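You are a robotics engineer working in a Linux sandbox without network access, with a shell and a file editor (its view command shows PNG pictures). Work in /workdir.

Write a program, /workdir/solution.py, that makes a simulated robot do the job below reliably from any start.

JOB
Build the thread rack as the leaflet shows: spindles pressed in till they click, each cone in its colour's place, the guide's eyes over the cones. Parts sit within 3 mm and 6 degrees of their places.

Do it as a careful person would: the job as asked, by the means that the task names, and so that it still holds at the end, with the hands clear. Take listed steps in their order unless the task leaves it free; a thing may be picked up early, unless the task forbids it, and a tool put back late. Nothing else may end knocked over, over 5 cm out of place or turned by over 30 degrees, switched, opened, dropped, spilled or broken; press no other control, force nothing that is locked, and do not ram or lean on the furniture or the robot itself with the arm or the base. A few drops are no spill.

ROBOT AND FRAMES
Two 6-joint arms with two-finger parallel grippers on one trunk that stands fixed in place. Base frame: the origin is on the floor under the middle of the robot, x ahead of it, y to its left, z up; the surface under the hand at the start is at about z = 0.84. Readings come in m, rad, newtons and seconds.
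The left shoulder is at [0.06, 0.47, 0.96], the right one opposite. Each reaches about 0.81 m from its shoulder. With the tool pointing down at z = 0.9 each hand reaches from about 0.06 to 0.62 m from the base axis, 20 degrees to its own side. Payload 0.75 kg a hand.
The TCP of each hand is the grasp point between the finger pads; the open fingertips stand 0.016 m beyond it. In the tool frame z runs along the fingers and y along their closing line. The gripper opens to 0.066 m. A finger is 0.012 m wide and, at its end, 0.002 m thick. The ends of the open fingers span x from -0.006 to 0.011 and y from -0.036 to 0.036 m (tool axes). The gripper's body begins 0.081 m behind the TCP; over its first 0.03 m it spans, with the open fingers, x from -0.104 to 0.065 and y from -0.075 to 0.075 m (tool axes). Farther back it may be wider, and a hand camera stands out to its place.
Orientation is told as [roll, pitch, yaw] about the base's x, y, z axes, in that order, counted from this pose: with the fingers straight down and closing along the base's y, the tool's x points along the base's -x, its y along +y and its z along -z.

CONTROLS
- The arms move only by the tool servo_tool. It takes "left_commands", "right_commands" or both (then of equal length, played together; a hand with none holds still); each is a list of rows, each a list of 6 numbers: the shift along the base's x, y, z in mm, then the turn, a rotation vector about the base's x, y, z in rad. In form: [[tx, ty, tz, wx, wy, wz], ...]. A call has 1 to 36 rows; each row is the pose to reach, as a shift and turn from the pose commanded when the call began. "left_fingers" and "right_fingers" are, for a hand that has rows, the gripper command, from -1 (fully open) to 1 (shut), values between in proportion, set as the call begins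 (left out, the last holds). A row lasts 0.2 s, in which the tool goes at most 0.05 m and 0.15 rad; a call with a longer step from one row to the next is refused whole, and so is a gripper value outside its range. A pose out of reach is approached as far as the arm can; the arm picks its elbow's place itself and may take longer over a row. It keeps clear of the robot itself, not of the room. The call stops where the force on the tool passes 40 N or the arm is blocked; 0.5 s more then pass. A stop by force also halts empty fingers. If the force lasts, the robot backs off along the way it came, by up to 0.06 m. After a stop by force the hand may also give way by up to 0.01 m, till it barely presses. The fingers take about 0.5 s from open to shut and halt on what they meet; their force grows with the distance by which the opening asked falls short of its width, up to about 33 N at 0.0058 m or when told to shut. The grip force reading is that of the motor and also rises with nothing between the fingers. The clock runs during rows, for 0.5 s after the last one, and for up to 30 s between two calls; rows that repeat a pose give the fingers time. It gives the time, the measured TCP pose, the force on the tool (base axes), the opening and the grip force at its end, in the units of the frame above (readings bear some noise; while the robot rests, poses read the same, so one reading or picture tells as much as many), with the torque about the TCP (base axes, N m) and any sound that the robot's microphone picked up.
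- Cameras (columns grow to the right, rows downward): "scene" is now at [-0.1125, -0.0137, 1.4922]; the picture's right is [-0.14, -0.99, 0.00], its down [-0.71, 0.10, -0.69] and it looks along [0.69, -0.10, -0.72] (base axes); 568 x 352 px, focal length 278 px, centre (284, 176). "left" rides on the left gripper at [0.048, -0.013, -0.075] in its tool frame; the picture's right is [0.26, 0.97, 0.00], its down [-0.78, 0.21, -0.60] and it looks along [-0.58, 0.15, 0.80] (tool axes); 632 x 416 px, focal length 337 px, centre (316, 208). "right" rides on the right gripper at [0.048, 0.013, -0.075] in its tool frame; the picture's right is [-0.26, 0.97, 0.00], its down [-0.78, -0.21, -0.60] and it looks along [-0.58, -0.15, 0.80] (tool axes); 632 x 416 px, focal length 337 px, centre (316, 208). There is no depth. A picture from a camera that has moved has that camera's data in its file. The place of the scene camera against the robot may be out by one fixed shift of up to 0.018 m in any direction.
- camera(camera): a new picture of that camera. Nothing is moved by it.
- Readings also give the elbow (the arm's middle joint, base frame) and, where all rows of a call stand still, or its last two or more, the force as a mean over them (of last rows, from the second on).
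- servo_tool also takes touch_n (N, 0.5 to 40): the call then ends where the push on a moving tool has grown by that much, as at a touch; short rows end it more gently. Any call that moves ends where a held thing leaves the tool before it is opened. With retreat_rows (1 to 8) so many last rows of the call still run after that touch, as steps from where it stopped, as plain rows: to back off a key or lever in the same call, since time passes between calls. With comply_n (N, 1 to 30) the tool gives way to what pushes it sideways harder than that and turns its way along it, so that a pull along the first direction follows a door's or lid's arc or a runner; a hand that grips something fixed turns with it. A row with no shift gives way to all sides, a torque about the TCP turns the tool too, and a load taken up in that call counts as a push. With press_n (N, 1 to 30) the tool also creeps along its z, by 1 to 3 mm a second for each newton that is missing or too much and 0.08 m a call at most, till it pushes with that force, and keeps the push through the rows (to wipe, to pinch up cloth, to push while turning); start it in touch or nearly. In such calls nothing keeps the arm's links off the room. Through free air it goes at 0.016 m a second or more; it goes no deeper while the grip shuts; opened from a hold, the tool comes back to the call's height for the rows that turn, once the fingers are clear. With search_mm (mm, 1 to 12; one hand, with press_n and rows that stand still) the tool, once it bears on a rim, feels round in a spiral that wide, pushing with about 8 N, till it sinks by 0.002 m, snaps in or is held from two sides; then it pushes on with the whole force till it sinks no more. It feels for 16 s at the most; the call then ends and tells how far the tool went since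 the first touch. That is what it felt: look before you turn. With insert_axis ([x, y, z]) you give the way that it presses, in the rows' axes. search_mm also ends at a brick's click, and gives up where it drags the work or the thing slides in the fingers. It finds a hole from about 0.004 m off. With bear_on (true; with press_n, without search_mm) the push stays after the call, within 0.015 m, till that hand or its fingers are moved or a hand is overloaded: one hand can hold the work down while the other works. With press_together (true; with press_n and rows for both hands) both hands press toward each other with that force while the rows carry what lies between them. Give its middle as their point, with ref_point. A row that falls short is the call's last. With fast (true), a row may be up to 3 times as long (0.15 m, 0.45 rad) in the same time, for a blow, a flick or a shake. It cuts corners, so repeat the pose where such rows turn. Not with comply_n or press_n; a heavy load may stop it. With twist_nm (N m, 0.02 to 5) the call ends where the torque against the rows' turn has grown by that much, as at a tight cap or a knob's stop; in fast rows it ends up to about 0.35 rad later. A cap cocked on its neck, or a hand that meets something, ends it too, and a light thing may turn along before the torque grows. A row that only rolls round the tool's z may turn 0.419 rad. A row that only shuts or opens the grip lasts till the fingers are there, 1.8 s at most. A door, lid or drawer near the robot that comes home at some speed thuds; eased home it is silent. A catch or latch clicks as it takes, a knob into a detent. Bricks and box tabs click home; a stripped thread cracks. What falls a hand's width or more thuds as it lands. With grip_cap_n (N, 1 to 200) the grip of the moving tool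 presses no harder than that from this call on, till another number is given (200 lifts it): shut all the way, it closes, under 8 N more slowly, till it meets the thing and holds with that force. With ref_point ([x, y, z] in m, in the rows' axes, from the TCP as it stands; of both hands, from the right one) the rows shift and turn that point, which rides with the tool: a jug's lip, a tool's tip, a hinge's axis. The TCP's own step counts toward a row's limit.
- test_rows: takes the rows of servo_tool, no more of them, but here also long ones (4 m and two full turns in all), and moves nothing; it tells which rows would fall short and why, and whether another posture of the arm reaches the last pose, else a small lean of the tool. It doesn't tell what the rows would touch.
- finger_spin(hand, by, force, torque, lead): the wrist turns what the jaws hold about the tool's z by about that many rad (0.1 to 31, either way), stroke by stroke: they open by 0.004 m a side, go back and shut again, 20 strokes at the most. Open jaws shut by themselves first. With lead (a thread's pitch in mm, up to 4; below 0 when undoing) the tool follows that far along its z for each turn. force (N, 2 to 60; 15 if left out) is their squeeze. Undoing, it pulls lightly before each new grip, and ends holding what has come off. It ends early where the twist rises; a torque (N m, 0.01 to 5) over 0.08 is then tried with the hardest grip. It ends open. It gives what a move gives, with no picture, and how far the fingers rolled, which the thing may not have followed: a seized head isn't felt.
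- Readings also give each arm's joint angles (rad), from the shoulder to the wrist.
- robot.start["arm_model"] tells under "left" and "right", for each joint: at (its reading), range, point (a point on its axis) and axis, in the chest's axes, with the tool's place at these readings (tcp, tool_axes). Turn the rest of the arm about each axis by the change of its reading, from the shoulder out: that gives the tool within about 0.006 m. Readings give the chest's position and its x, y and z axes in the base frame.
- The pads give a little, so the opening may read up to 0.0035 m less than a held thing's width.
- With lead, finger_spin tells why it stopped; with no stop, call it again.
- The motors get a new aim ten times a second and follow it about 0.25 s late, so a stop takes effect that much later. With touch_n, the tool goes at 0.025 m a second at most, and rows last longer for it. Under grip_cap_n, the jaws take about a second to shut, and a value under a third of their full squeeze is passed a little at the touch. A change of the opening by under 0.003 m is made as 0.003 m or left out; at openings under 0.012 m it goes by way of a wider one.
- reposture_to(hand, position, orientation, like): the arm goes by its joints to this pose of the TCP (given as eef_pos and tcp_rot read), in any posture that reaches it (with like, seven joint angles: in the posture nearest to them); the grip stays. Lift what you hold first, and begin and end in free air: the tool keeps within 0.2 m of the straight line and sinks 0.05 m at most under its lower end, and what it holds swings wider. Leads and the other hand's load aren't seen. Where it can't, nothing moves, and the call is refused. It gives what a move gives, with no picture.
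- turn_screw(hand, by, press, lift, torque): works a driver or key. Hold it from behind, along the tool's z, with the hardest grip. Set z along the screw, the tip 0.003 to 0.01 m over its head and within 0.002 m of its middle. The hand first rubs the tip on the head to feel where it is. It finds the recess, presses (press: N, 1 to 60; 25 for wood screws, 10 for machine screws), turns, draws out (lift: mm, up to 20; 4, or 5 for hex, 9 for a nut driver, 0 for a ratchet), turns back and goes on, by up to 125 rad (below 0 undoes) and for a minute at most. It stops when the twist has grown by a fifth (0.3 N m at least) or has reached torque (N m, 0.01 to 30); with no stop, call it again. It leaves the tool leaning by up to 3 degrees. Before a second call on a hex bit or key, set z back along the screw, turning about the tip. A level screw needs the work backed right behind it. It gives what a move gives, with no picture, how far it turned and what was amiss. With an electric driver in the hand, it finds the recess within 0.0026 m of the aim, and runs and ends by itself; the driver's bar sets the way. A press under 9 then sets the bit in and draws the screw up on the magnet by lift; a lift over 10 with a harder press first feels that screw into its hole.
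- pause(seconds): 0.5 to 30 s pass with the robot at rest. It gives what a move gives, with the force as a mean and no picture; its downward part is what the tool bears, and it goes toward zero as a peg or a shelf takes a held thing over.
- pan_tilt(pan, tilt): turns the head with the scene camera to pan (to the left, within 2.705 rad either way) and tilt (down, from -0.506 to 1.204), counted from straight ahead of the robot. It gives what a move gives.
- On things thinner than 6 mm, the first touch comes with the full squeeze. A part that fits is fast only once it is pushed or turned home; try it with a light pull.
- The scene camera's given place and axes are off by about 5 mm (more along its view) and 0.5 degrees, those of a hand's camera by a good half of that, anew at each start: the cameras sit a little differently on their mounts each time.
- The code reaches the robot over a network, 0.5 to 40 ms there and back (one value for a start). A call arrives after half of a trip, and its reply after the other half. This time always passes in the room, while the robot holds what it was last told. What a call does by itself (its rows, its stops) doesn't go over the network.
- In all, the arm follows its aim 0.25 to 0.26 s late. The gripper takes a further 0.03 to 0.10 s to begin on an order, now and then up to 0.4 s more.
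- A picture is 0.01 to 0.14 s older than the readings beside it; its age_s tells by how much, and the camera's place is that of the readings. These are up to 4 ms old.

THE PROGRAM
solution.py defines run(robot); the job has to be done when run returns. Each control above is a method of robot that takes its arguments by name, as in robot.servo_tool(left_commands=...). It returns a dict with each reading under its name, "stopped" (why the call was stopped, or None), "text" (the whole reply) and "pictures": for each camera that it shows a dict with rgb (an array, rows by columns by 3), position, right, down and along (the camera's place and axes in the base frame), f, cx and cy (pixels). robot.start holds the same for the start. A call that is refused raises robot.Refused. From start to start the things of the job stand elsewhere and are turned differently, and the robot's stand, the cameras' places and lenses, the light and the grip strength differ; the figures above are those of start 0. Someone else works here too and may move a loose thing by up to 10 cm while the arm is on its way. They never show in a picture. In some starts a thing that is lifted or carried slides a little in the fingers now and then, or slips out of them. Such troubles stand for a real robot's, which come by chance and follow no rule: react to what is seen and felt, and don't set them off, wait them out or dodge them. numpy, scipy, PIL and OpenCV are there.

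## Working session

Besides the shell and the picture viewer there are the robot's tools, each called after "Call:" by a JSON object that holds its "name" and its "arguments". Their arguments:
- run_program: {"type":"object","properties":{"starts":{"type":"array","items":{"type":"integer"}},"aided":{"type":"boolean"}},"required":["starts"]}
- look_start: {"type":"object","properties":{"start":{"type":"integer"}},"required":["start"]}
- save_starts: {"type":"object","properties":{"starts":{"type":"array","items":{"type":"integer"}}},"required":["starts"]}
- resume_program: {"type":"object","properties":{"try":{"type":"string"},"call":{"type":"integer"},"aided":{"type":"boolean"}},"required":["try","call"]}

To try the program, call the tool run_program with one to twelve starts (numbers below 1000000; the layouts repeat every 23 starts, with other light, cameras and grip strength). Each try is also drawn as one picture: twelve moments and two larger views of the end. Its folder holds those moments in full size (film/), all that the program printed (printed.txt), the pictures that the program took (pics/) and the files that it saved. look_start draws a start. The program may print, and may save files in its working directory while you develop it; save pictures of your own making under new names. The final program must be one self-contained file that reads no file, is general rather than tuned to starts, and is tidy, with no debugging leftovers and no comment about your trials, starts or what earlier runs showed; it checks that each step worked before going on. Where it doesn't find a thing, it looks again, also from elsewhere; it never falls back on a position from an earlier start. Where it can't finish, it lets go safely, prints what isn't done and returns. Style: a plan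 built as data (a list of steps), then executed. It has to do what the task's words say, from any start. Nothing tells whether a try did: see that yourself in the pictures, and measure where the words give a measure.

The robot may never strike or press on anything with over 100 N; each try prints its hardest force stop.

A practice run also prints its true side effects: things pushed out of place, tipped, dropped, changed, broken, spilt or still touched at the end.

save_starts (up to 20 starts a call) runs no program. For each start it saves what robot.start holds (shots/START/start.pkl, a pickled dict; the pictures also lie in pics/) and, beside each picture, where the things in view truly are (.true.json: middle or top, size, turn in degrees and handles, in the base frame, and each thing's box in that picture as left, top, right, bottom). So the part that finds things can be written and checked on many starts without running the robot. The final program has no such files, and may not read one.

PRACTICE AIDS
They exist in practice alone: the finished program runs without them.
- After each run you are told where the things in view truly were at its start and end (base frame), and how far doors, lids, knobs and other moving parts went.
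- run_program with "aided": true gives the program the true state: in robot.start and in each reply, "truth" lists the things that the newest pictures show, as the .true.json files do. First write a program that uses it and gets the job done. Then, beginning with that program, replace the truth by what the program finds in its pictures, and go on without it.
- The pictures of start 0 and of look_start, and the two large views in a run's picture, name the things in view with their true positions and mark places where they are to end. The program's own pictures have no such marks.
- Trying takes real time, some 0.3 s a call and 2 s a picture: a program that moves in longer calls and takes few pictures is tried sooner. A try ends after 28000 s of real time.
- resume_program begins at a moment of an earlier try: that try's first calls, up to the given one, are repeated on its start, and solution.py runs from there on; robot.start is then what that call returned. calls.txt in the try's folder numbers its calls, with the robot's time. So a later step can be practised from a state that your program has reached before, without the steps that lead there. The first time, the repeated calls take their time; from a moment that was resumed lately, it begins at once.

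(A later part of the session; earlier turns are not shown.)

View /workdir/v/m.jpg

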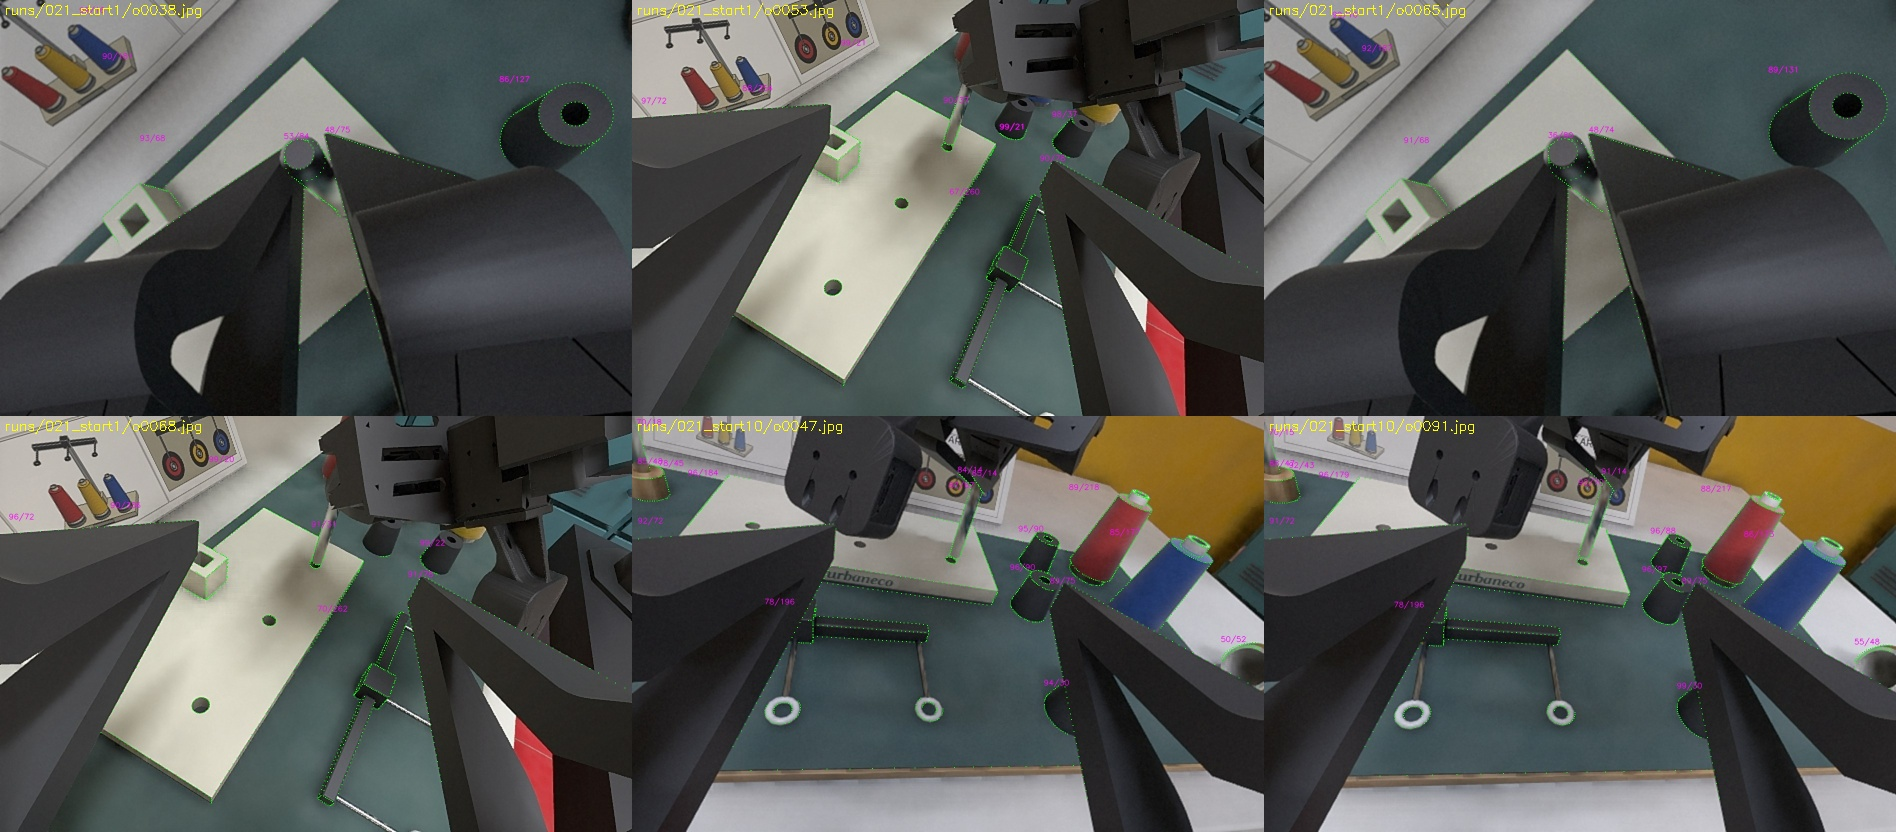

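```bash
cd /workdir && wc -l src/*.py dev/*.py && cat src/a_geo.py src/b_solids.py src/c_kit.py
```

```text
   116 src/a_geo.py
   162 src/b_solids.py
   147 src/c_kit.py
    72 src/d_belief.py
   250 src/e_vision.py
   177 src/f_arm.py
   138 src/g_cell.py
   181 src/h_lookout.py
    87 src/i_kinds.py
   135 src/j_planner.py
   148 src/k_handler.py
    70 src/l_job.py
     4 dev/a2.py
    12 dev/a3.py
    15 dev/aims.py
    22 dev/ba.py
    46 dev/ba1.py
    49 dev/ba2.py
    49 dev/ba3.py
    20 dev/c1.py
    17 dev/dbg.py
    29 dev/dims.py
    21 dev/e1.py
    20 dev/e2.py
    26 dev/e3.py
    20 dev/e4.py
    22 dev/e5.py
    10 dev/e6.py
    17 dev/f1.py
    70 dev/f2.py
    11 dev/f3.py
    29 dev/f4.py
    99 dev/geo.py
    49 dev/h0.py
    86 dev/hooks.py
    11 dev/ke.py
    32 dev/ke2.py
    40 dev/kin0.py
    31 dev/kp.py
     5 dev/lg.py
    10 dev/lib.py
    11 dev/plot.py
   125 dev/solids.py
    17 dev/t1.py
    14 dev/t2.py
    14 dev/t3.py
    12 dev/t4.py
    15 dev/t5.py
    12 dev/tb.py
    22 dev/tw.py
    34 dev/vis0.py
    15 dev/x1.py
    42 dev/x2.py
     7 dev/x3.py
    14 dev/x4.py
     6 dev/x5.py
  2915 total
"""Builds the thread rack of the leaflet with a two-armed robot."""
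import dataclasses
import functools
import itertools
import math

import cv2
import numpy as np
from scipy import ndimage, optimize, spatial
from scipy.spatial.transform import Rotation

# ---------------------------------------------------------------------------
# Poses: 4 x 4 matrices in metres
# ---------------------------------------------------------------------------
MM = 0.001
DEG = math.pi / 180
X, Y, Z = range(3)
UP = np.array([0.0, 0.0, 1.0])
TOOL_DOWN = np.diag([-1.0, 1.0, -1.0])


def turn(vector):
    return cv2.Rodrigues(np.asarray(vector, float))[0]


def turn_of(matrix):
    return Rotation.from_matrix(matrix[:3, :3]).as_rotvec()


def rot(axis, angle):
    """Turn about axis X, Y or Z; an array of angles gives an array of matrices."""
    i, j = (axis + 1) % 3, (axis + 2) % 3
    out = np.zeros(np.shape(angle) + (3, 3))
    out[..., axis, axis] = 1
    out[..., i, i] = out[..., j, j] = np.cos(angle)
    out[..., j, i] = np.sin(angle)
    out[..., i, j] = -out[..., j, i]
    return out


def pose(place=(0, 0, 0), rotation=None):
    out = np.eye(4)
    out[:3, 3] = place
    if rotation is not None:
        out[:3, :3] = rotation
    return out


def inverse(t):
    return pose(-t[:3, :3].T @ t[:3, 3], t[:3, :3].T)


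def apply(t, points):
    return np.asarray(points, float) @ t[:3, :3].T + t[:3, 3]


def moved(t, shift, spin=(0, 0, 0)):
    """The pose shifted, and turned about its own origin, in the outer frame's axes."""
    return pose(t[:3, 3] + shift, turn(spin) @ t[:3, :3])


def lifted(t, height):
    return moved(t, UP * height)


def gap(a, b):
    """Shift and turn that take pose a to pose b."""
    return np.r_[b[:3, 3] - a[:3, 3], turn_of(b[:3, :3] @ a[:3, :3].T)]


def small_move(six):
    return pose(six[:3], turn(six[3:]))


def adjoint(t):
    """Takes a small shift and turn from a pose's own axes to the outer frame."""
    out = np.zeros((6, 6))
    out[:3, :3] = out[3:, 3:] = t[:3, :3]
    out[:3, 3:] = np.cross(t[:3, 3], t[:3, :3].T).T
    return out


def between(a, b, count):
    """Poses on the straight way from a to b, without a."""
    step = gap(a, b) / count
    return [moved(a, step[:3] * i, step[3:] * i) for i in range(1, count + 1)]


def norm(v):
    return np.sqrt(np.square(v).sum(-1))


def unit(v):
    v = np.asarray(v, float)
    return v / np.maximum(norm(v), 1e-12)[..., None]


def swing(a, b):
    """The shortest turn, as a vector, that takes direction a to direction b."""
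    axis = np.cross(a, b)
    return unit(axis) * math.atan2(norm(axis), np.dot(a, b))


def lean(t):
    """Angle between a pose's z axis and the vertical."""
    return math.acos(np.clip(t[2, 2], -1, 1))


def heading(v):
    return math.atan2(v[1], v[0])


def wrap(a, period=2 * math.pi):
    return (a + period / 2) % period - period / 2


# ---------------------------------------------------------------------------
# Solids and the shapes made of them (sizes in mm)
# ---------------------------------------------------------------------------
def thinned(points, spacing):
    return points[np.unique(np.round(points / spacing), axis=0, return_index=True)[1]]


class Hull:
    """A convex solid, given by its corners."""

    def __init__(self, corners):
        self.corners = np.array(corners, float) * MM
        hull = spatial.ConvexHull(self.corners)
        self.planes = np.unique(hull.equations.round(7), axis=0)
        self.faces = self.corners[hull.simplices]

    def skin(self, spacing):
        """Points all over the surface."""
        points = []
        for face in self.faces:
            n = int(norm(face - face[[1, 2, 0]]).max() / spacing * 2) + 1
            shares = [(i, j, n - i - j) for i in range(n + 1) for j in range(n + 1 - i)]
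            points.append(np.array(shares) @ face / n)
        return np.vstack([self.corners, thinned(np.vstack(points), spacing)])

    def distance(self, points):
        return (points @ self.planes[:, :3].T + self.planes[:, 3]).max(1)

    def hides(self, points, eye, margin):
        """Whether the line from each point to the eye passes through the solid."""
        start = points @ self.planes[:, :3].T + self.planes[:, 3] - margin
        rate = (eye - points) @ self.planes[:, :3].T
        cut = -start / np.where(np.abs(rate) < 1e-12, 1e-12, rate)
        entering = rate <= -1e-12
        return (np.where(entering, cut, 0).max(1, initial=0)
                < np.where(entering, 1, cut).min(1, initial=1))


def block(x0, x1, y0, y1, z0, z1):
    return Hull(list(itertools.product((x0, x1), (y0, y1), (z0, z1))))


class Frustum:
    """A cut cone along z, with radius r0 at z0 and r1 at z1, and perhaps a bore."""

    def __init__(self, z0, r0, z1, r1, bore=0.0, at=(0, 0)):
        self.z0, self.r0, self.z1, self.r1, self.bore = np.array([z0, r0, z1, r1, bore]) * MM
        self.at = np.array([*at, 0.0]) * MM
        self.slope = (self.r1 - self.r0) / (self.z1 - self.z0)
        self.corners = np.vstack([circle(z, r, at, 16)[0] for z, r in ((z0, r0), (z1, r1))])

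    def radius(self, z):
        return self.r0 + self.slope * (z - self.z0)

    def skin(self, spacing):
        heights = np.linspace(self.z0, self.z1, int((self.z1 - self.z0) / spacing) + 2)
        return np.vstack([circle(z / MM, self.radius(z) / MM, self.at / MM, int(6 * self.r0 / spacing) + 4)[0]
                          for z in heights])

    def distance(self, points):
        p = points - self.at
        out = norm(p[:, :2]) - self.radius(np.clip(p[:, 2], self.z0, self.z1))
        return np.maximum(out, np.maximum(self.z0 - p[:, 2], p[:, 2] - self.z1))

    def hides(self, points, eye, margin):
        p, ray = points - self.at, eye - points
        rise = np.where(np.abs(ray[:, 2]) < 1e-9, 1e-9, ray[:, 2])
        ends = np.sort([(self.z0 - margin - p[:, 2]) / rise, (self.z1 + margin - p[:, 2]) / rise], axis=0)
        near, far = np.clip(ends, 0, 1)
        r, growth = self.radius(p[:, 2]) + margin, self.slope * rise
        a = (ray[:, :2] ** 2).sum(1) - growth ** 2
        b = (p[:, :2] * ray[:, :2]).sum(1) - r * growth
        steps = np.array([near, far, np.clip(-b / np.maximum(a, 1e-12), near, far)])
        off_axis = norm(p[:, :2] + steps[..., None] * ray[:, :2])
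        inside = (off_axis < r + steps * growth).any(0)
        return (near < far) & inside & (off_axis.max(0) > self.bore - margin)

    def outline(self, eye, count):
        """The two lines along which the side turns away from the eye."""
        e = eye - self.at
        ratio = self.radius(e[2]) / max(math.hypot(e[0], e[1]), 1e-9)
        if abs(ratio) >= 1:
            return []
        angles = heading(e) + np.array([-1, 1]) * math.acos(ratio)
        return [segment(*((self.at + [r * math.cos(a), r * math.sin(a), z]) / MM
                          for z, r in ((self.z0, self.r0), (self.z1, self.r1))), count) for a in angles]


class Ball:
    def __init__(self, r):
        self.r = r * MM
        self.corners = np.vstack([np.eye(3), -np.eye(3)]) * self.r

    def distance(self, points):
        return norm(points) - self.r

    def hides(self, points, eye, margin):
        ray = eye - points
        nearest = np.clip(-(points * ray).sum(1) / (ray ** 2).sum(1), 0, 1)
        return norm(points + nearest[:, None] * ray) < self.r + margin


def segment(a, b, count=None):
    """Points on a straight edge, and its direction at each."""
    a, b = np.array(a, float), np.array(b, float)
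    count = count or int(np.clip(norm(b - a) / 1.5, 5, 60))
    share = (np.arange(count) + 1) / (count + 1)
    return (a + share[:, None] * (b - a)) * MM, np.tile(unit(b - a), (count, 1))


def circle(z, r, at=(0, 0), count=None):
    count = count or int(np.clip(r * 4, 24, 72))
    a = np.arange(count) * 2 * math.pi / count
    points = np.c_[at[0] + r * np.cos(a), at[1] + r * np.sin(a), np.full(count, z)]
    return points * MM, np.c_[-np.sin(a), np.cos(a), np.zeros(count)]


def rectangle(x0, x1, y0, y1, z):
    corners = [(x0, y0, z), (x1, y0, z), (x1, y1, z), (x0, y1, z)]
    return [segment(corners[i - 1], corners[i]) for i in range(4)]


def uprights(x0, x1, y0, y1, z0, z1):
    return [segment((x, y, z0), (x, y, z1)) for x in (x0, x1) for y in (y0, y1)]


def block_edges(x0, x1, y0, y1, z0, z1):
    return rectangle(x0, x1, y0, y1, z0) + rectangle(x0, x1, y0, y1, z1) + uprights(x0, x1, y0, y1, z0, z1)


class Shape:
    """A kind of thing: its solids, its sharp edges, and the round sides that show an outline."""

    def __init__(self, solids, edges=(), sides=()):
        self.solids, self.edges, self.sides = solids, list(edges), sides
        self.corners = np.vstack([s.corners for s in solids])
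        self.middle = (self.corners.min(0) + self.corners.max(0)) / 2
        self.size = norm(self.corners - self.middle).max()
        self.height = self.corners[:, Z].max()

    def skin(self):
        return np.vstack([s.skin(7 * MM) for s in self.solids])

    def contour(self, eye):
        """Points, directions and edge numbers of all that may show as an edge from the eye."""
        lines = list(self.edges)
        for side in self.sides:
            lines += side.outline(eye, int(np.clip((side.z1 - side.z0) / (2 * MM), 4, 40)))
        return (np.vstack([p for p, _ in lines]), np.vstack([d for _, d in lines]),
                np.concatenate([np.full(len(p), i) for i, (p, _) in enumerate(lines)]))

    def hides(self, points, eye, margin):
        hidden = np.zeros(len(points), bool)
        ray, offset = unit(eye - points), self.middle - points
        near = (offset ** 2).sum(1) - (offset * ray).sum(1) ** 2 < (self.size + abs(margin) * 2) ** 2
        if near.any():
            hidden[near] = np.any([s.hides(points[near], eye, margin) for s in self.solids], axis=0)
        return hidden

    def distance(self, points):
        return np.min([s.distance(points) for s in self.solids], axis=0)
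# ---------------------------------------------------------------------------
# The kit. Each shape has its origin in the middle of its foot.
# ---------------------------------------------------------------------------
TABLE = 0.84
BOARD_TOP = TABLE + 11 * MM
BOARD_HALF = np.array([150, 360]) * MM
TABLE_AREA = np.array([[-210, -600], [280, 600]]) * MM
STAND_PLACES = [(-95, 180), (0, 180), (95, 180)]
MAST_BLOCK_PLACE = (50, 325)
BASE_TOP = 18
HOLE_PLACES = {"left": (-22, 85), "middle": (-22, 0), "right": (-22, -85)}
SOCKET_PLACE = (42, 0)


def round_shape(solids, rims):
    return Shape(solids, [circle(z, r) for z, r in rims], solids)


def make_base():
    slab = (-60, 60, -125, 125, 0, BASE_TOP)
    x = SOCKET_PLACE[0]
    socket = (x - 13.7, x + 13.7, -13.7, 13.7, BASE_TOP, 44)
    edges = block_edges(*slab) + block_edges(*socket) + rectangle(x - 6.6, x + 6.6, -6.6, 6.6, 44)
    return Shape([block(*slab), block(*socket)], edges + [circle(BASE_TOP, 5.35, at) for at in HOLE_PLACES.values()])


def make_guide():
    hub, bar = (-10.7, 10.7, -10.7, 10.7, 0, 21.7), (-4.5, 4.5, -91.3, 91.3, 0.5, 11.5)
    solids, edges = [block(*hub), block(*bar)], block_edges(*hub) + block_edges(*bar)
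    for _, y in HOLE_PLACES.values():
        solids += [Frustum(1.5, 8.4, 4.5, 8.4, 5, (-64, y)), block(-56, -4.5, y - 1.3, y + 1.3, 1.7, 4.3)]
        edges += [circle(3, 8.9, (-64, y)), circle(3, 4.6, (-64, y))]
    return Shape(solids, edges)


BOARD = Shape([block(-150, 150, -360, 360, -11, 0)], rectangle(-148.3, 148.3, -358.3, 358.3, 0))
TABLE_TOP = Shape([block(-212, 470, -610, 610, -100, -11)])
STAND = round_shape([Frustum(0, 13.9, 19.5, 13.9)], [(0, 13.9), (19.5, 13.9)])
MAST_BLOCK = Shape([block(-20, 20, -20, 20, 0, 29.5)], block_edges(-20, 20, -20, 20, 0, 29.5))
LEAFLET = Shape([block(-60, 60, -170, 170, 0, 280)])
BASE = make_base()
GUIDE = make_guide()
SPINDLE = round_shape([Frustum(0, 5, 84, 5), Frustum(84, 5, 90, 3.4)], [(0, 5), (84, 5), (90, 3.4)])
PAD = round_shape([Frustum(0, 27.9, 9, 27.9, 5.6)], [(0, 27.9), (9, 27.9), (9, 5.6), (0, 5.6)])
HOLDER = round_shape([Frustum(0, 18.9, 36, 14.5, 5.55)], [(0, 18.9), (36, 14.5), (36, 5.55), (0, 5.55)])
CONE = round_shape([Frustum(0, 23.5, 9.5, 22.4), Frustum(9.5, 27.7, 97, 19), Frustum(97, 10.3, 106, 9.5, 6.9)],
                   [(0, 23.5), (9.5, 27.7), (97, 19), (97, 10.3), (106, 9.5), (106, 6.9), (0, 20.9)])
MAST = Shape([block(-6, 6, -6, 6, 0, 196), block(-4.5, 4.5, -4.5, 4.5, 196, 200)],
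             block_edges(-6, 6, -6, 6, 0, 196) + rectangle(-4.5, 4.5, -4.5, 4.5, 200))

# ---------------------------------------------------------------------------
# The robot's build
# ---------------------------------------------------------------------------
SIDES = {"left": 1, "right": -1}
SHOULDER = np.array([0.06, 0.47, 0.96])
UPPER_ARM, FOREARM, HAND = np.array([0.06, 0.0, 0.3]), 0.3, 0.1997
WRIST_TO_TOOL = rot(Y, math.pi / 2)
LOWEST = np.array([-2.0, -1.5, 0.42, -2.97, 0.14, -2.97])
HIGHEST = np.array([2.0, 1.15, 2.7, 2.97, 2.1, 2.97])
WIDEST = 66 * MM
CAMERA_AXES = np.array([[-0.2562, 0.9666, 0], [-0.7758, -0.2056, -0.5965], [-0.5766, -0.1528, 0.8026]]).T


def make_finger(side):
    """One finger in the tool's axes, with the gripper shut."""
    def mirrored(points):
        return [(x, side * y, z) for x, y, z in points]

    a, b, inner, lower, outer = mirrored([(9.54, 0.32, 16.35), (-0.56, -0.05, 15.44), (18.75, 5.7, -35),
                                          (-18.54, 4.93, -35), (20.12, 21.91, -35)])
    blade = [a, b, inner, lower, outer] + mirrored([(-0.5, 1.5, 15.4), (-18.5, 21.9, -35)])
    root = mirrored((x, y, z) for x, z in ((19, -35), (27.5, -45), (28.8, -52), (24, -59), (-18.5, -35), (-24, -59))
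                    for y in (1.6 - 0.1 * z, 7 - 0.43 * z))
    slide = mirrored(itertools.product((-22, 20), (3, 34), (-59, -83)))
    return Shape([Hull(blade), Hull(root), Hull(slide)], [segment(a, b, 6), segment(b, lower), segment(a, outer)])


FINGERS = {side: make_finger(side) for side in (1, -1)}
PALM = Shape([block(-30, 26, -75, 75, -111, -83), block(-30, 30, -30, 30, -175, -111),
              Hull([(x, y, z) for y in (-23, 23) for x, z in ((-102, -95), (-112, -117), (-100, -135), (-70, -150),
                                                               (-30, -150), (-30, -111))])])
CAMERA_CASES = {side: Shape([block(26, 67, -side * 27, -side * 2, -102, -74)]) for side in (1, -1)}
LIMB_SHARES = np.array([0, 0.3, 0.55, 0.8, 1, 1.2, 1.35, 1.5, 1.65, 1.78, 1.9, 2, 2.2])
LIMB_WEIGHTS = np.clip(1 - np.abs(LIMB_SHARES[:, None] - np.arange(4)), 0, 1)
LIMB_BALLS = [Shape([Ball(r)]) for r in (90, 60, 60, 65, 70, 55, 40, 40, 45, 55, 55, 50, 45)]


def camera_mount(side):
    """Where a hand's camera is meant to sit, in the tool's axes."""
    mirror = np.diag([1, -side, 1])
    axes = Rotation.from_matrix(mirror @ CAMERA_AXES @ np.diag([-side, 1, 1])).as_matrix()
    return pose((0.048, -side * 0.013, -0.075), axes)


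def links(shoulder, q):
    """For joint angles (..., 6): the tool's pose, the joints' axes, and shoulder, elbow, wrist and TCP."""
    q = np.asarray(q, float)
    upper = rot(Z, q[..., 0]) @ rot(Y, q[..., 1])
    fore = upper @ rot(Y, q[..., 2] - math.pi / 2) @ rot(X, q[..., 3])
    hand = fore @ rot(Y, q[..., 4]) @ rot(X, q[..., 5])
    elbow = shoulder + upper @ UPPER_ARM
    wrist = elbow + fore[..., X] * FOREARM
    tool = np.zeros(q.shape[:-1] + (4, 4))
    tool[..., :3, :3], tool[..., :3, 3], tool[..., 3, 3] = hand @ WRIST_TO_TOOL, wrist + hand[..., X] * HAND, 1
    zero = np.zeros_like(elbow)
    axes = np.stack([zero + UP, upper[..., Y], upper[..., Y], fore[..., X], fore[..., Y], hand[..., X]], -2)
    return tool, axes, np.stack([zero + shoulder, elbow, wrist, tool[..., :3, 3]], -2)


def joint_angles(shoulder, tool):
    """Joint angles for tool poses (..., 4, 4), elbow up; a pose out of reach gets a straight arm."""
    wrist = tool[..., :3, 3] - HAND * tool[..., :3, Z] - shoulder
    upper, crook, span = norm(UPPER_ARM), math.atan2(UPPER_ARM[X], UPPER_ARM[Z]), norm(wrist)
    bend = np.arccos(np.clip((span ** 2 - upper ** 2 - FOREARM ** 2) / (2 * upper * FOREARM), -1, 1))
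    rise = np.arcsin(wrist[..., Z] / span) + np.arctan2(FOREARM * np.sin(bend), upper + FOREARM * np.cos(bend))
    waist = np.arctan2(wrist[..., Y], wrist[..., X])
    m = np.swapaxes(rot(Z, waist) @ rot(Y, bend - rise), -1, -2) @ tool[..., :3, :3] @ WRIST_TO_TOOL.T
    return np.stack([waist, math.pi / 2 - crook - rise, bend + crook, np.arctan2(m[..., 1, 0], -m[..., 2, 0]),
                     np.arccos(np.clip(m[..., 0, 0], -1, 1)), np.arctan2(m[..., 0, 1], m[..., 0, 2])], -1)


def joint_twists(shoulder, q):
    """Shift (of the origin) and turn that one radian of each joint gives: (..., 6 joints, 6)."""
    _, axes, points = links(shoulder, q)
    return np.concatenate([np.cross(points[..., [0, 0, 1, 2, 2, 2], :], axes), axes], -1)


def weight_torques(shoulder, q):
    """Torque of the arm's own weight about each joint, in N m."""
    tool, _, points = links(shoulder, q)
    middles = np.stack([0.32 * points[..., 0, :] + 0.68 * points[..., 1, :], points[..., 1:3, :].mean(-2),
                        tool[..., :3, :] @ np.array([-0.008, 0, -0.11, 1])], -2)
    carried = np.array([[0, 0, 0], [1, 1, 1], [0, 1, 1], [0, 0, 1], [0, 0, 1], [0, 0, 1]]) * [7.8, 7.4, 6.4]
    twists, moments = joint_twists(shoulder, q), carried @ middles
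    return twists[..., 4] * moments[..., X] - twists[..., 3] * moments[..., Y] - twists[..., Z] * carried.sum(1)


def joint_room(q):
    """How far the joint nearest to its limit is from it."""
    return np.minimum(q - LOWEST, HIGHEST - q).min(-1)


def grip_axes(azimuth, tilt):
    """The tool's axes with level fingers and the camera on top, leaning from straight down by tilt."""
    return rot(Z, azimuth) @ rot(Y, -tilt) @ np.diag([1.0, -1.0, -1.0])
```

```bash
cd /workdir && cat src/d_belief.py src/f_arm.py
```

```text
# ---------------------------------------------------------------------------
# What is believed of where things, hands and cameras are: one Kalman filter
# ---------------------------------------------------------------------------
def doubts(shift, spin):
    """Six standard deviations from millimetres and degrees, each given as one number or three."""
    return np.r_[np.broadcast_to(shift, 3) * MM, np.broadcast_to(spin, 3) * DEG]


class Belief:
    def __init__(self):
        self.value, self.cov = np.zeros(0), np.zeros((0, 0))

    def add(self, deviations):
        part = slice(len(self.value), len(self.value) + len(deviations))
        self.value, self.cov = np.pad(self.value, (0, len(deviations))), np.pad(self.cov, (0, len(deviations)))
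        self.cov[part, part] = np.diag(np.square(deviations))
        return part

    def fade(self, part, keep, cov):
        """Keeps only a share of what is known of a part; the rest gives way to cov."""
        self.value[part] *= keep
        self.cov[part, :] *= keep
        self.cov[:, part] *= keep
        self.cov[part, part] += (1 - keep ** 2) * cov


class Body:
    """Something whose pose is an offset from its parent's, with a correction that the belief holds."""

    def __init__(self, belief, name, shape=None, rim=-0.1 * MM):
        self.belief, self.name, self.shape, self.rim = belief, name, shape, rim
        self.part = belief.add(np.zeros(6))
        self.parent, self.offset = None, None

    @property
    def pose(self):
        own = self.offset @ small_move(self.belief.value[self.part])
        return self.parent.pose @ own if self.parent else own

    @property
    def known(self):
        return self.offset is not None and (self.parent is None or self.parent.known)

    @property
    def middle(self):
        return apply(self.pose, self.shape.middle)

    def sway(self):
        """How the body shifts and turns with each number of the belief."""
        out = self.parent.sway() if self.parent else np.zeros((6, len(self.belief.value)))
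        out[:, self.part] += adjoint(self.pose)
        return out

    def spread(self, deviations, about):
        axes = np.eye(6) if about is None else adjoint(inverse(self.pose) @ about)
        return axes * np.square(deviations) @ axes.T

    def put(self, where, deviations, parent=None, about=None):
        """Begins anew with this pose, doubted along and about the axes of the pose `about` (or its own)."""
        self.parent, self.offset = parent, inverse(parent.pose) @ where if parent else where
        self.belief.value[self.part] = 0
        self.belief.fade(self.part, 0, self.spread(deviations, about))

    def loosen(self, deviations, about=None):
        self.belief.cov[self.part, self.part] += self.spread(deviations, about)

    def doubt(self, point, other=None):
        """Covariance of a point of this body, alone or against another body."""
        rates = adjoint(pose(-point))[:3] @ (self.sway() - (other.sway() if other else 0))
        return rates @ self.belief.cov @ rates.T


# ---------------------------------------------------------------------------
# An arm: its calibration, and moves that allow for the softness and friction of its joints
# ---------------------------------------------------------------------------
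class Trouble(Exception):
    """A step did not go as meant."""


JOINT_SIGNS = {"left": np.array([-1, 1, 1, -1, 1, -1]), "right": np.ones(6)}
JOINT_OFFSET_DOUBT = np.full(6, 0.025)
JOINT_SAG_DOUBT = np.array([0, 0.004, 0.005, 0.03, 0.03, 0.03])
JOINT_PLAY_DOUBT = np.array([0, 0, 0, 0.008, 0.008, 0.008])
NEARBY_DOUBT = doubts(0.7, 0.25)
SAG = np.array([0, 0.0036, 0.0033, 0.018, 0.014, 0.0])
FRICTION = np.array([0.005, 0.004, 0.004, 0.005, 0.005, 0.005])
LOAD_FRICTION = np.array([0, 0.0018, 0.0018, 0, 0, 0])
SOFTNESS = np.array([0.0036, 0.0036, 0.0033, 0.018, 0.014, 0.014])


class Arm(Body):
    """Its pose is where the tool truly is; q are the joint angles as read."""
    known = True

    def __init__(self, robot, belief, name):
        super().__init__(belief, name)
        self.robot, self.side = robot, SIDES[name]
        self.shoulder = SHOULDER * [1, self.side, 1]
        self.errors = belief.add(np.r_[JOINT_OFFSET_DOUBT, JOINT_SAG_DOUBT, JOINT_PLAY_DOUBT])
        belief.fade(self.part, 0, np.diag(NEARBY_DOUBT ** 2))
        self.fingers = {side: Body(belief, "finger", FINGERS[side], 1.0 * MM) for side in (1, -1)}
        self.q = self.planned = self.aim = self.held = self.grip = self.partner = None
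        self.trim = np.zeros(3)
        self.read(robot.start)
        self.camera = Body(belief, name)
        self.camera.put(self.pose @ camera_mount(self.side), doubts((2, 2, 3.5), 0.35), self)

    # -- calibration --
    def error_terms(self, q):
        load = weight_torques(self.shoulder, q)
        return np.stack([np.ones_like(load), load, np.tanh(load / 0.05)], -2)

    def bend(self, q):
        return (self.error_terms(q) * self.belief.value[self.errors].reshape(3, 6)).sum(-2)

    def tool(self, q):
        return links(self.shoulder, q + self.bend(q))[0] @ small_move(self.belief.value[self.part])

    def angles_for(self, poses):
        true = joint_angles(self.shoulder, np.asarray(poses) @ inverse(small_move(self.belief.value[self.part])))
        return true - self.bend(true - self.bend(true))

    @property
    def pose(self):
        key = (self.q.tobytes(), self.belief.value[self.part.start:self.errors.stop].tobytes())
        if key != getattr(self, "pose_key", None):
            self.pose_key, self.known_pose = key, self.tool(self.q)
        return self.known_pose

    def sway(self):
        out = np.zeros((6, len(self.belief.value)))
        twists = joint_twists(self.shoulder, self.q + self.bend(self.q))
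        out[:, self.errors] = np.tile(twists.T, 3) * self.error_terms(self.q).ravel()
        out[:, self.part] = adjoint(self.pose)
        return out

    def read(self, reply):
        """Takes over the readings of a reply."""
        rotation = Rotation.from_euler("xyz", reply[self.name + "_tcp_rot"]).as_matrix() @ TOOL_DOWN
        q = joint_angles(self.shoulder, pose(reply[self.name + "_eef_pos"], rotation))
        if self.q is not None:
            self.belief.fade(self.part, math.exp(-norm(q - self.q) / 0.8 - 0.003), np.diag(NEARBY_DOUBT ** 2))
        self.q, self.width = q, reply[self.name + "_gripper_width"]
        self.force, self.squeeze = np.array(reply[self.name + "_force"]), reply[self.name + "_finger_force"]
        for side, finger in self.fingers.items():
            finger.put(self.pose @ pose((0, side * self.width / 2, 0)), doubts((0.1, 0.3, 0.1), 0.2), self)

    def solids(self, q=None, width=None):
        """(shape, pose) of the palm, the camera's case, the limbs and, last, the two fingers."""
        q, width = self.q if q is None else q, self.width if width is None else width
        tool, _, points = links(self.shoulder, q + self.bend(q))
        return ([(PALM, tool), (CAMERA_CASES[self.side], tool)]
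                + [(ball, pose(at)) for ball, at in zip(LIMB_BALLS, LIMB_WEIGHTS @ points)]
                + [(FINGERS[side], tool @ pose((0, side * width / 2, 0))) for side in (1, -1)])

    # -- moves --
    def take_reply(self, reply):
        self.read(reply)
        self.partner.read(reply)
        return reply

    def lead(self, q, way):
        """How far a joint's aim must lie beyond q for it to stay (way 0) or to move (way 1 or -1)."""
        load = weight_torques(self.shoulder, q)
        return -SAG * load + way * (FRICTION + LOAD_FRICTION * np.abs(load))

    def reset_aim(self):
        """Makes the aim known again after a call that left it open. The tool must be in free air."""
        aim = self.q + self.lead(self.q, 0)
        tool = links(self.shoulder, aim)[0]
        angles = Rotation.from_matrix(tool[:3, :3] @ TOOL_DOWN).as_euler("xyz")
        self.take_reply(self.robot.reposture_to(
            hand=self.name, position=tool[:3, 3].tolist(), orientation=angles.tolist(),
            like=np.insert(aim * JOINT_SIGNS[self.name], 2, 0).tolist()))
        self.aim, self.planned = tool, self.q

    def send(self, aims, opening=None, **options):
        """Plays tool poses as rows, in as many calls as they need. Returns the last reply."""
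        poses = [self.aim]
        for aim in aims:
            step = gap(poses[-1], aim)
            poses += between(poses[-1], aim, int(max(norm(step[:3]) / 0.048, norm(step[3:]) / 0.125)) + 1)
        if opening is not None:
            options[self.name + "_fingers"] = float(np.clip(1 - 2 * opening / WIDEST, -1, 1))
        poses.pop(0)
        while poses:
            rows = np.array([gap(self.aim, p) for p in poses[:36]]) * [1000, 1000, 1000, 1, 1, 1]
            rows = rows[:np.argmax(np.r_[norm(rows[:, 3:]) > 1.6, True])]
            reply = self.take_reply(self.robot.servo_tool(**{self.name + "_commands": rows.tolist()}, **options))
            if reply["stopped"]:
                self.aim, self.planned = links(self.shoulder, self.q)[0], self.q
                raise Trouble(f"the {self.name} arm was stopped: {reply['stopped']}")
            self.aim, poses = poses[len(rows) - 1], poses[len(rows):]
        return reply

    def follow(self, path, opening=None):
        """Goes through closely spaced joint angles without looking at the readings on the way."""
        ways = np.tanh(np.diff(path, axis=0, prepend=[self.q]) / 0.002)
        self.send(links(self.shoulder, path + self.lead(path, ways))[0], opening)
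        self.planned, self.trim = path[-1], np.zeros(3)

    def slide(self, goal, opening=None):
        """Moves the tool along a straight line, slowly, in one go."""
        start = self.tool(self.planned)
        count = int(norm(gap(start, goal) * [1, 1, 1, 0.15, 0.15, 0.15]) / (8 * MM)) + 1
        self.follow(self.reachable(between(start, goal, count)), opening)

    def reachable(self, poses):
        q = self.angles_for(poses)
        if joint_room(q).min() < -0.04:
            raise Trouble(f"the {self.name} arm does not reach")
        return q

    def step(self, goal):
        """One short move that also takes out what the last one missed. The waist would stick on a
        small turn and then jump, so the wrist makes up for it."""
        plan, aim = self.reachable(goal), moved(goal, self.trim)
        q, way = self.angles_for(aim), np.tanh((plan - self.planned) / 0.001)
        off = q[0] - self.q[0]
        way[0] = 0.6 * np.sign(off) * (abs(off) > 0.006)
        if not way[0]:
            sideways = np.cross(UP, apply(aim, [0, 0, -HAND]) - self.shoulder)
            q = self.angles_for(moved(aim, 0, np.cross(aim[:3, Z], sideways) * off / HAND))
        self.send([links(self.shoulder, q + self.lead(q, way))[0]])
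        self.planned, miss = plan, goal[:3, 3] - self.pose[:3, 3]
        if not way[0]:
            self.trim = np.clip(self.trim + 0.5 * miss, -5 * MM, 5 * MM)
        return miss

    def glide(self, goal, stride):
        """Moves the tool along a straight line in corrected steps. False if something holds it up."""
        start = self.tool(self.planned)
        way = goal[:3, 3] - start[:3, 3]
        for target in between(start, goal, int(norm(way) / stride) + 1):
            lag = self.step(target) @ unit(way)
            if lag > 11 * MM or (lag > 4 * MM and self.force[Z] * unit(way)[Z] < -7):
                return False
        return True

    def push(self, tool, point, force):
        """Bears straight down through a point, with the tool kept over this pose. Returns the sounds heard."""
        q = self.reachable(lifted(tool, self.pose[Z, 3] - tool[Z, 3]))
        torques = joint_twists(self.shoulder, q) @ np.r_[-force * UP, np.cross(point, -force * UP)]
        reply = self.send([links(self.shoulder, q + self.lead(q, 0) + SOFTNESS * torques)[0]] * 2)
        self.planned, self.trim = self.q, np.zeros(3)
        return str(reply.get("heard"))

    def set_fingers(self, opening, **options):
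        self.send([self.aim] * 4, opening, **options)
```

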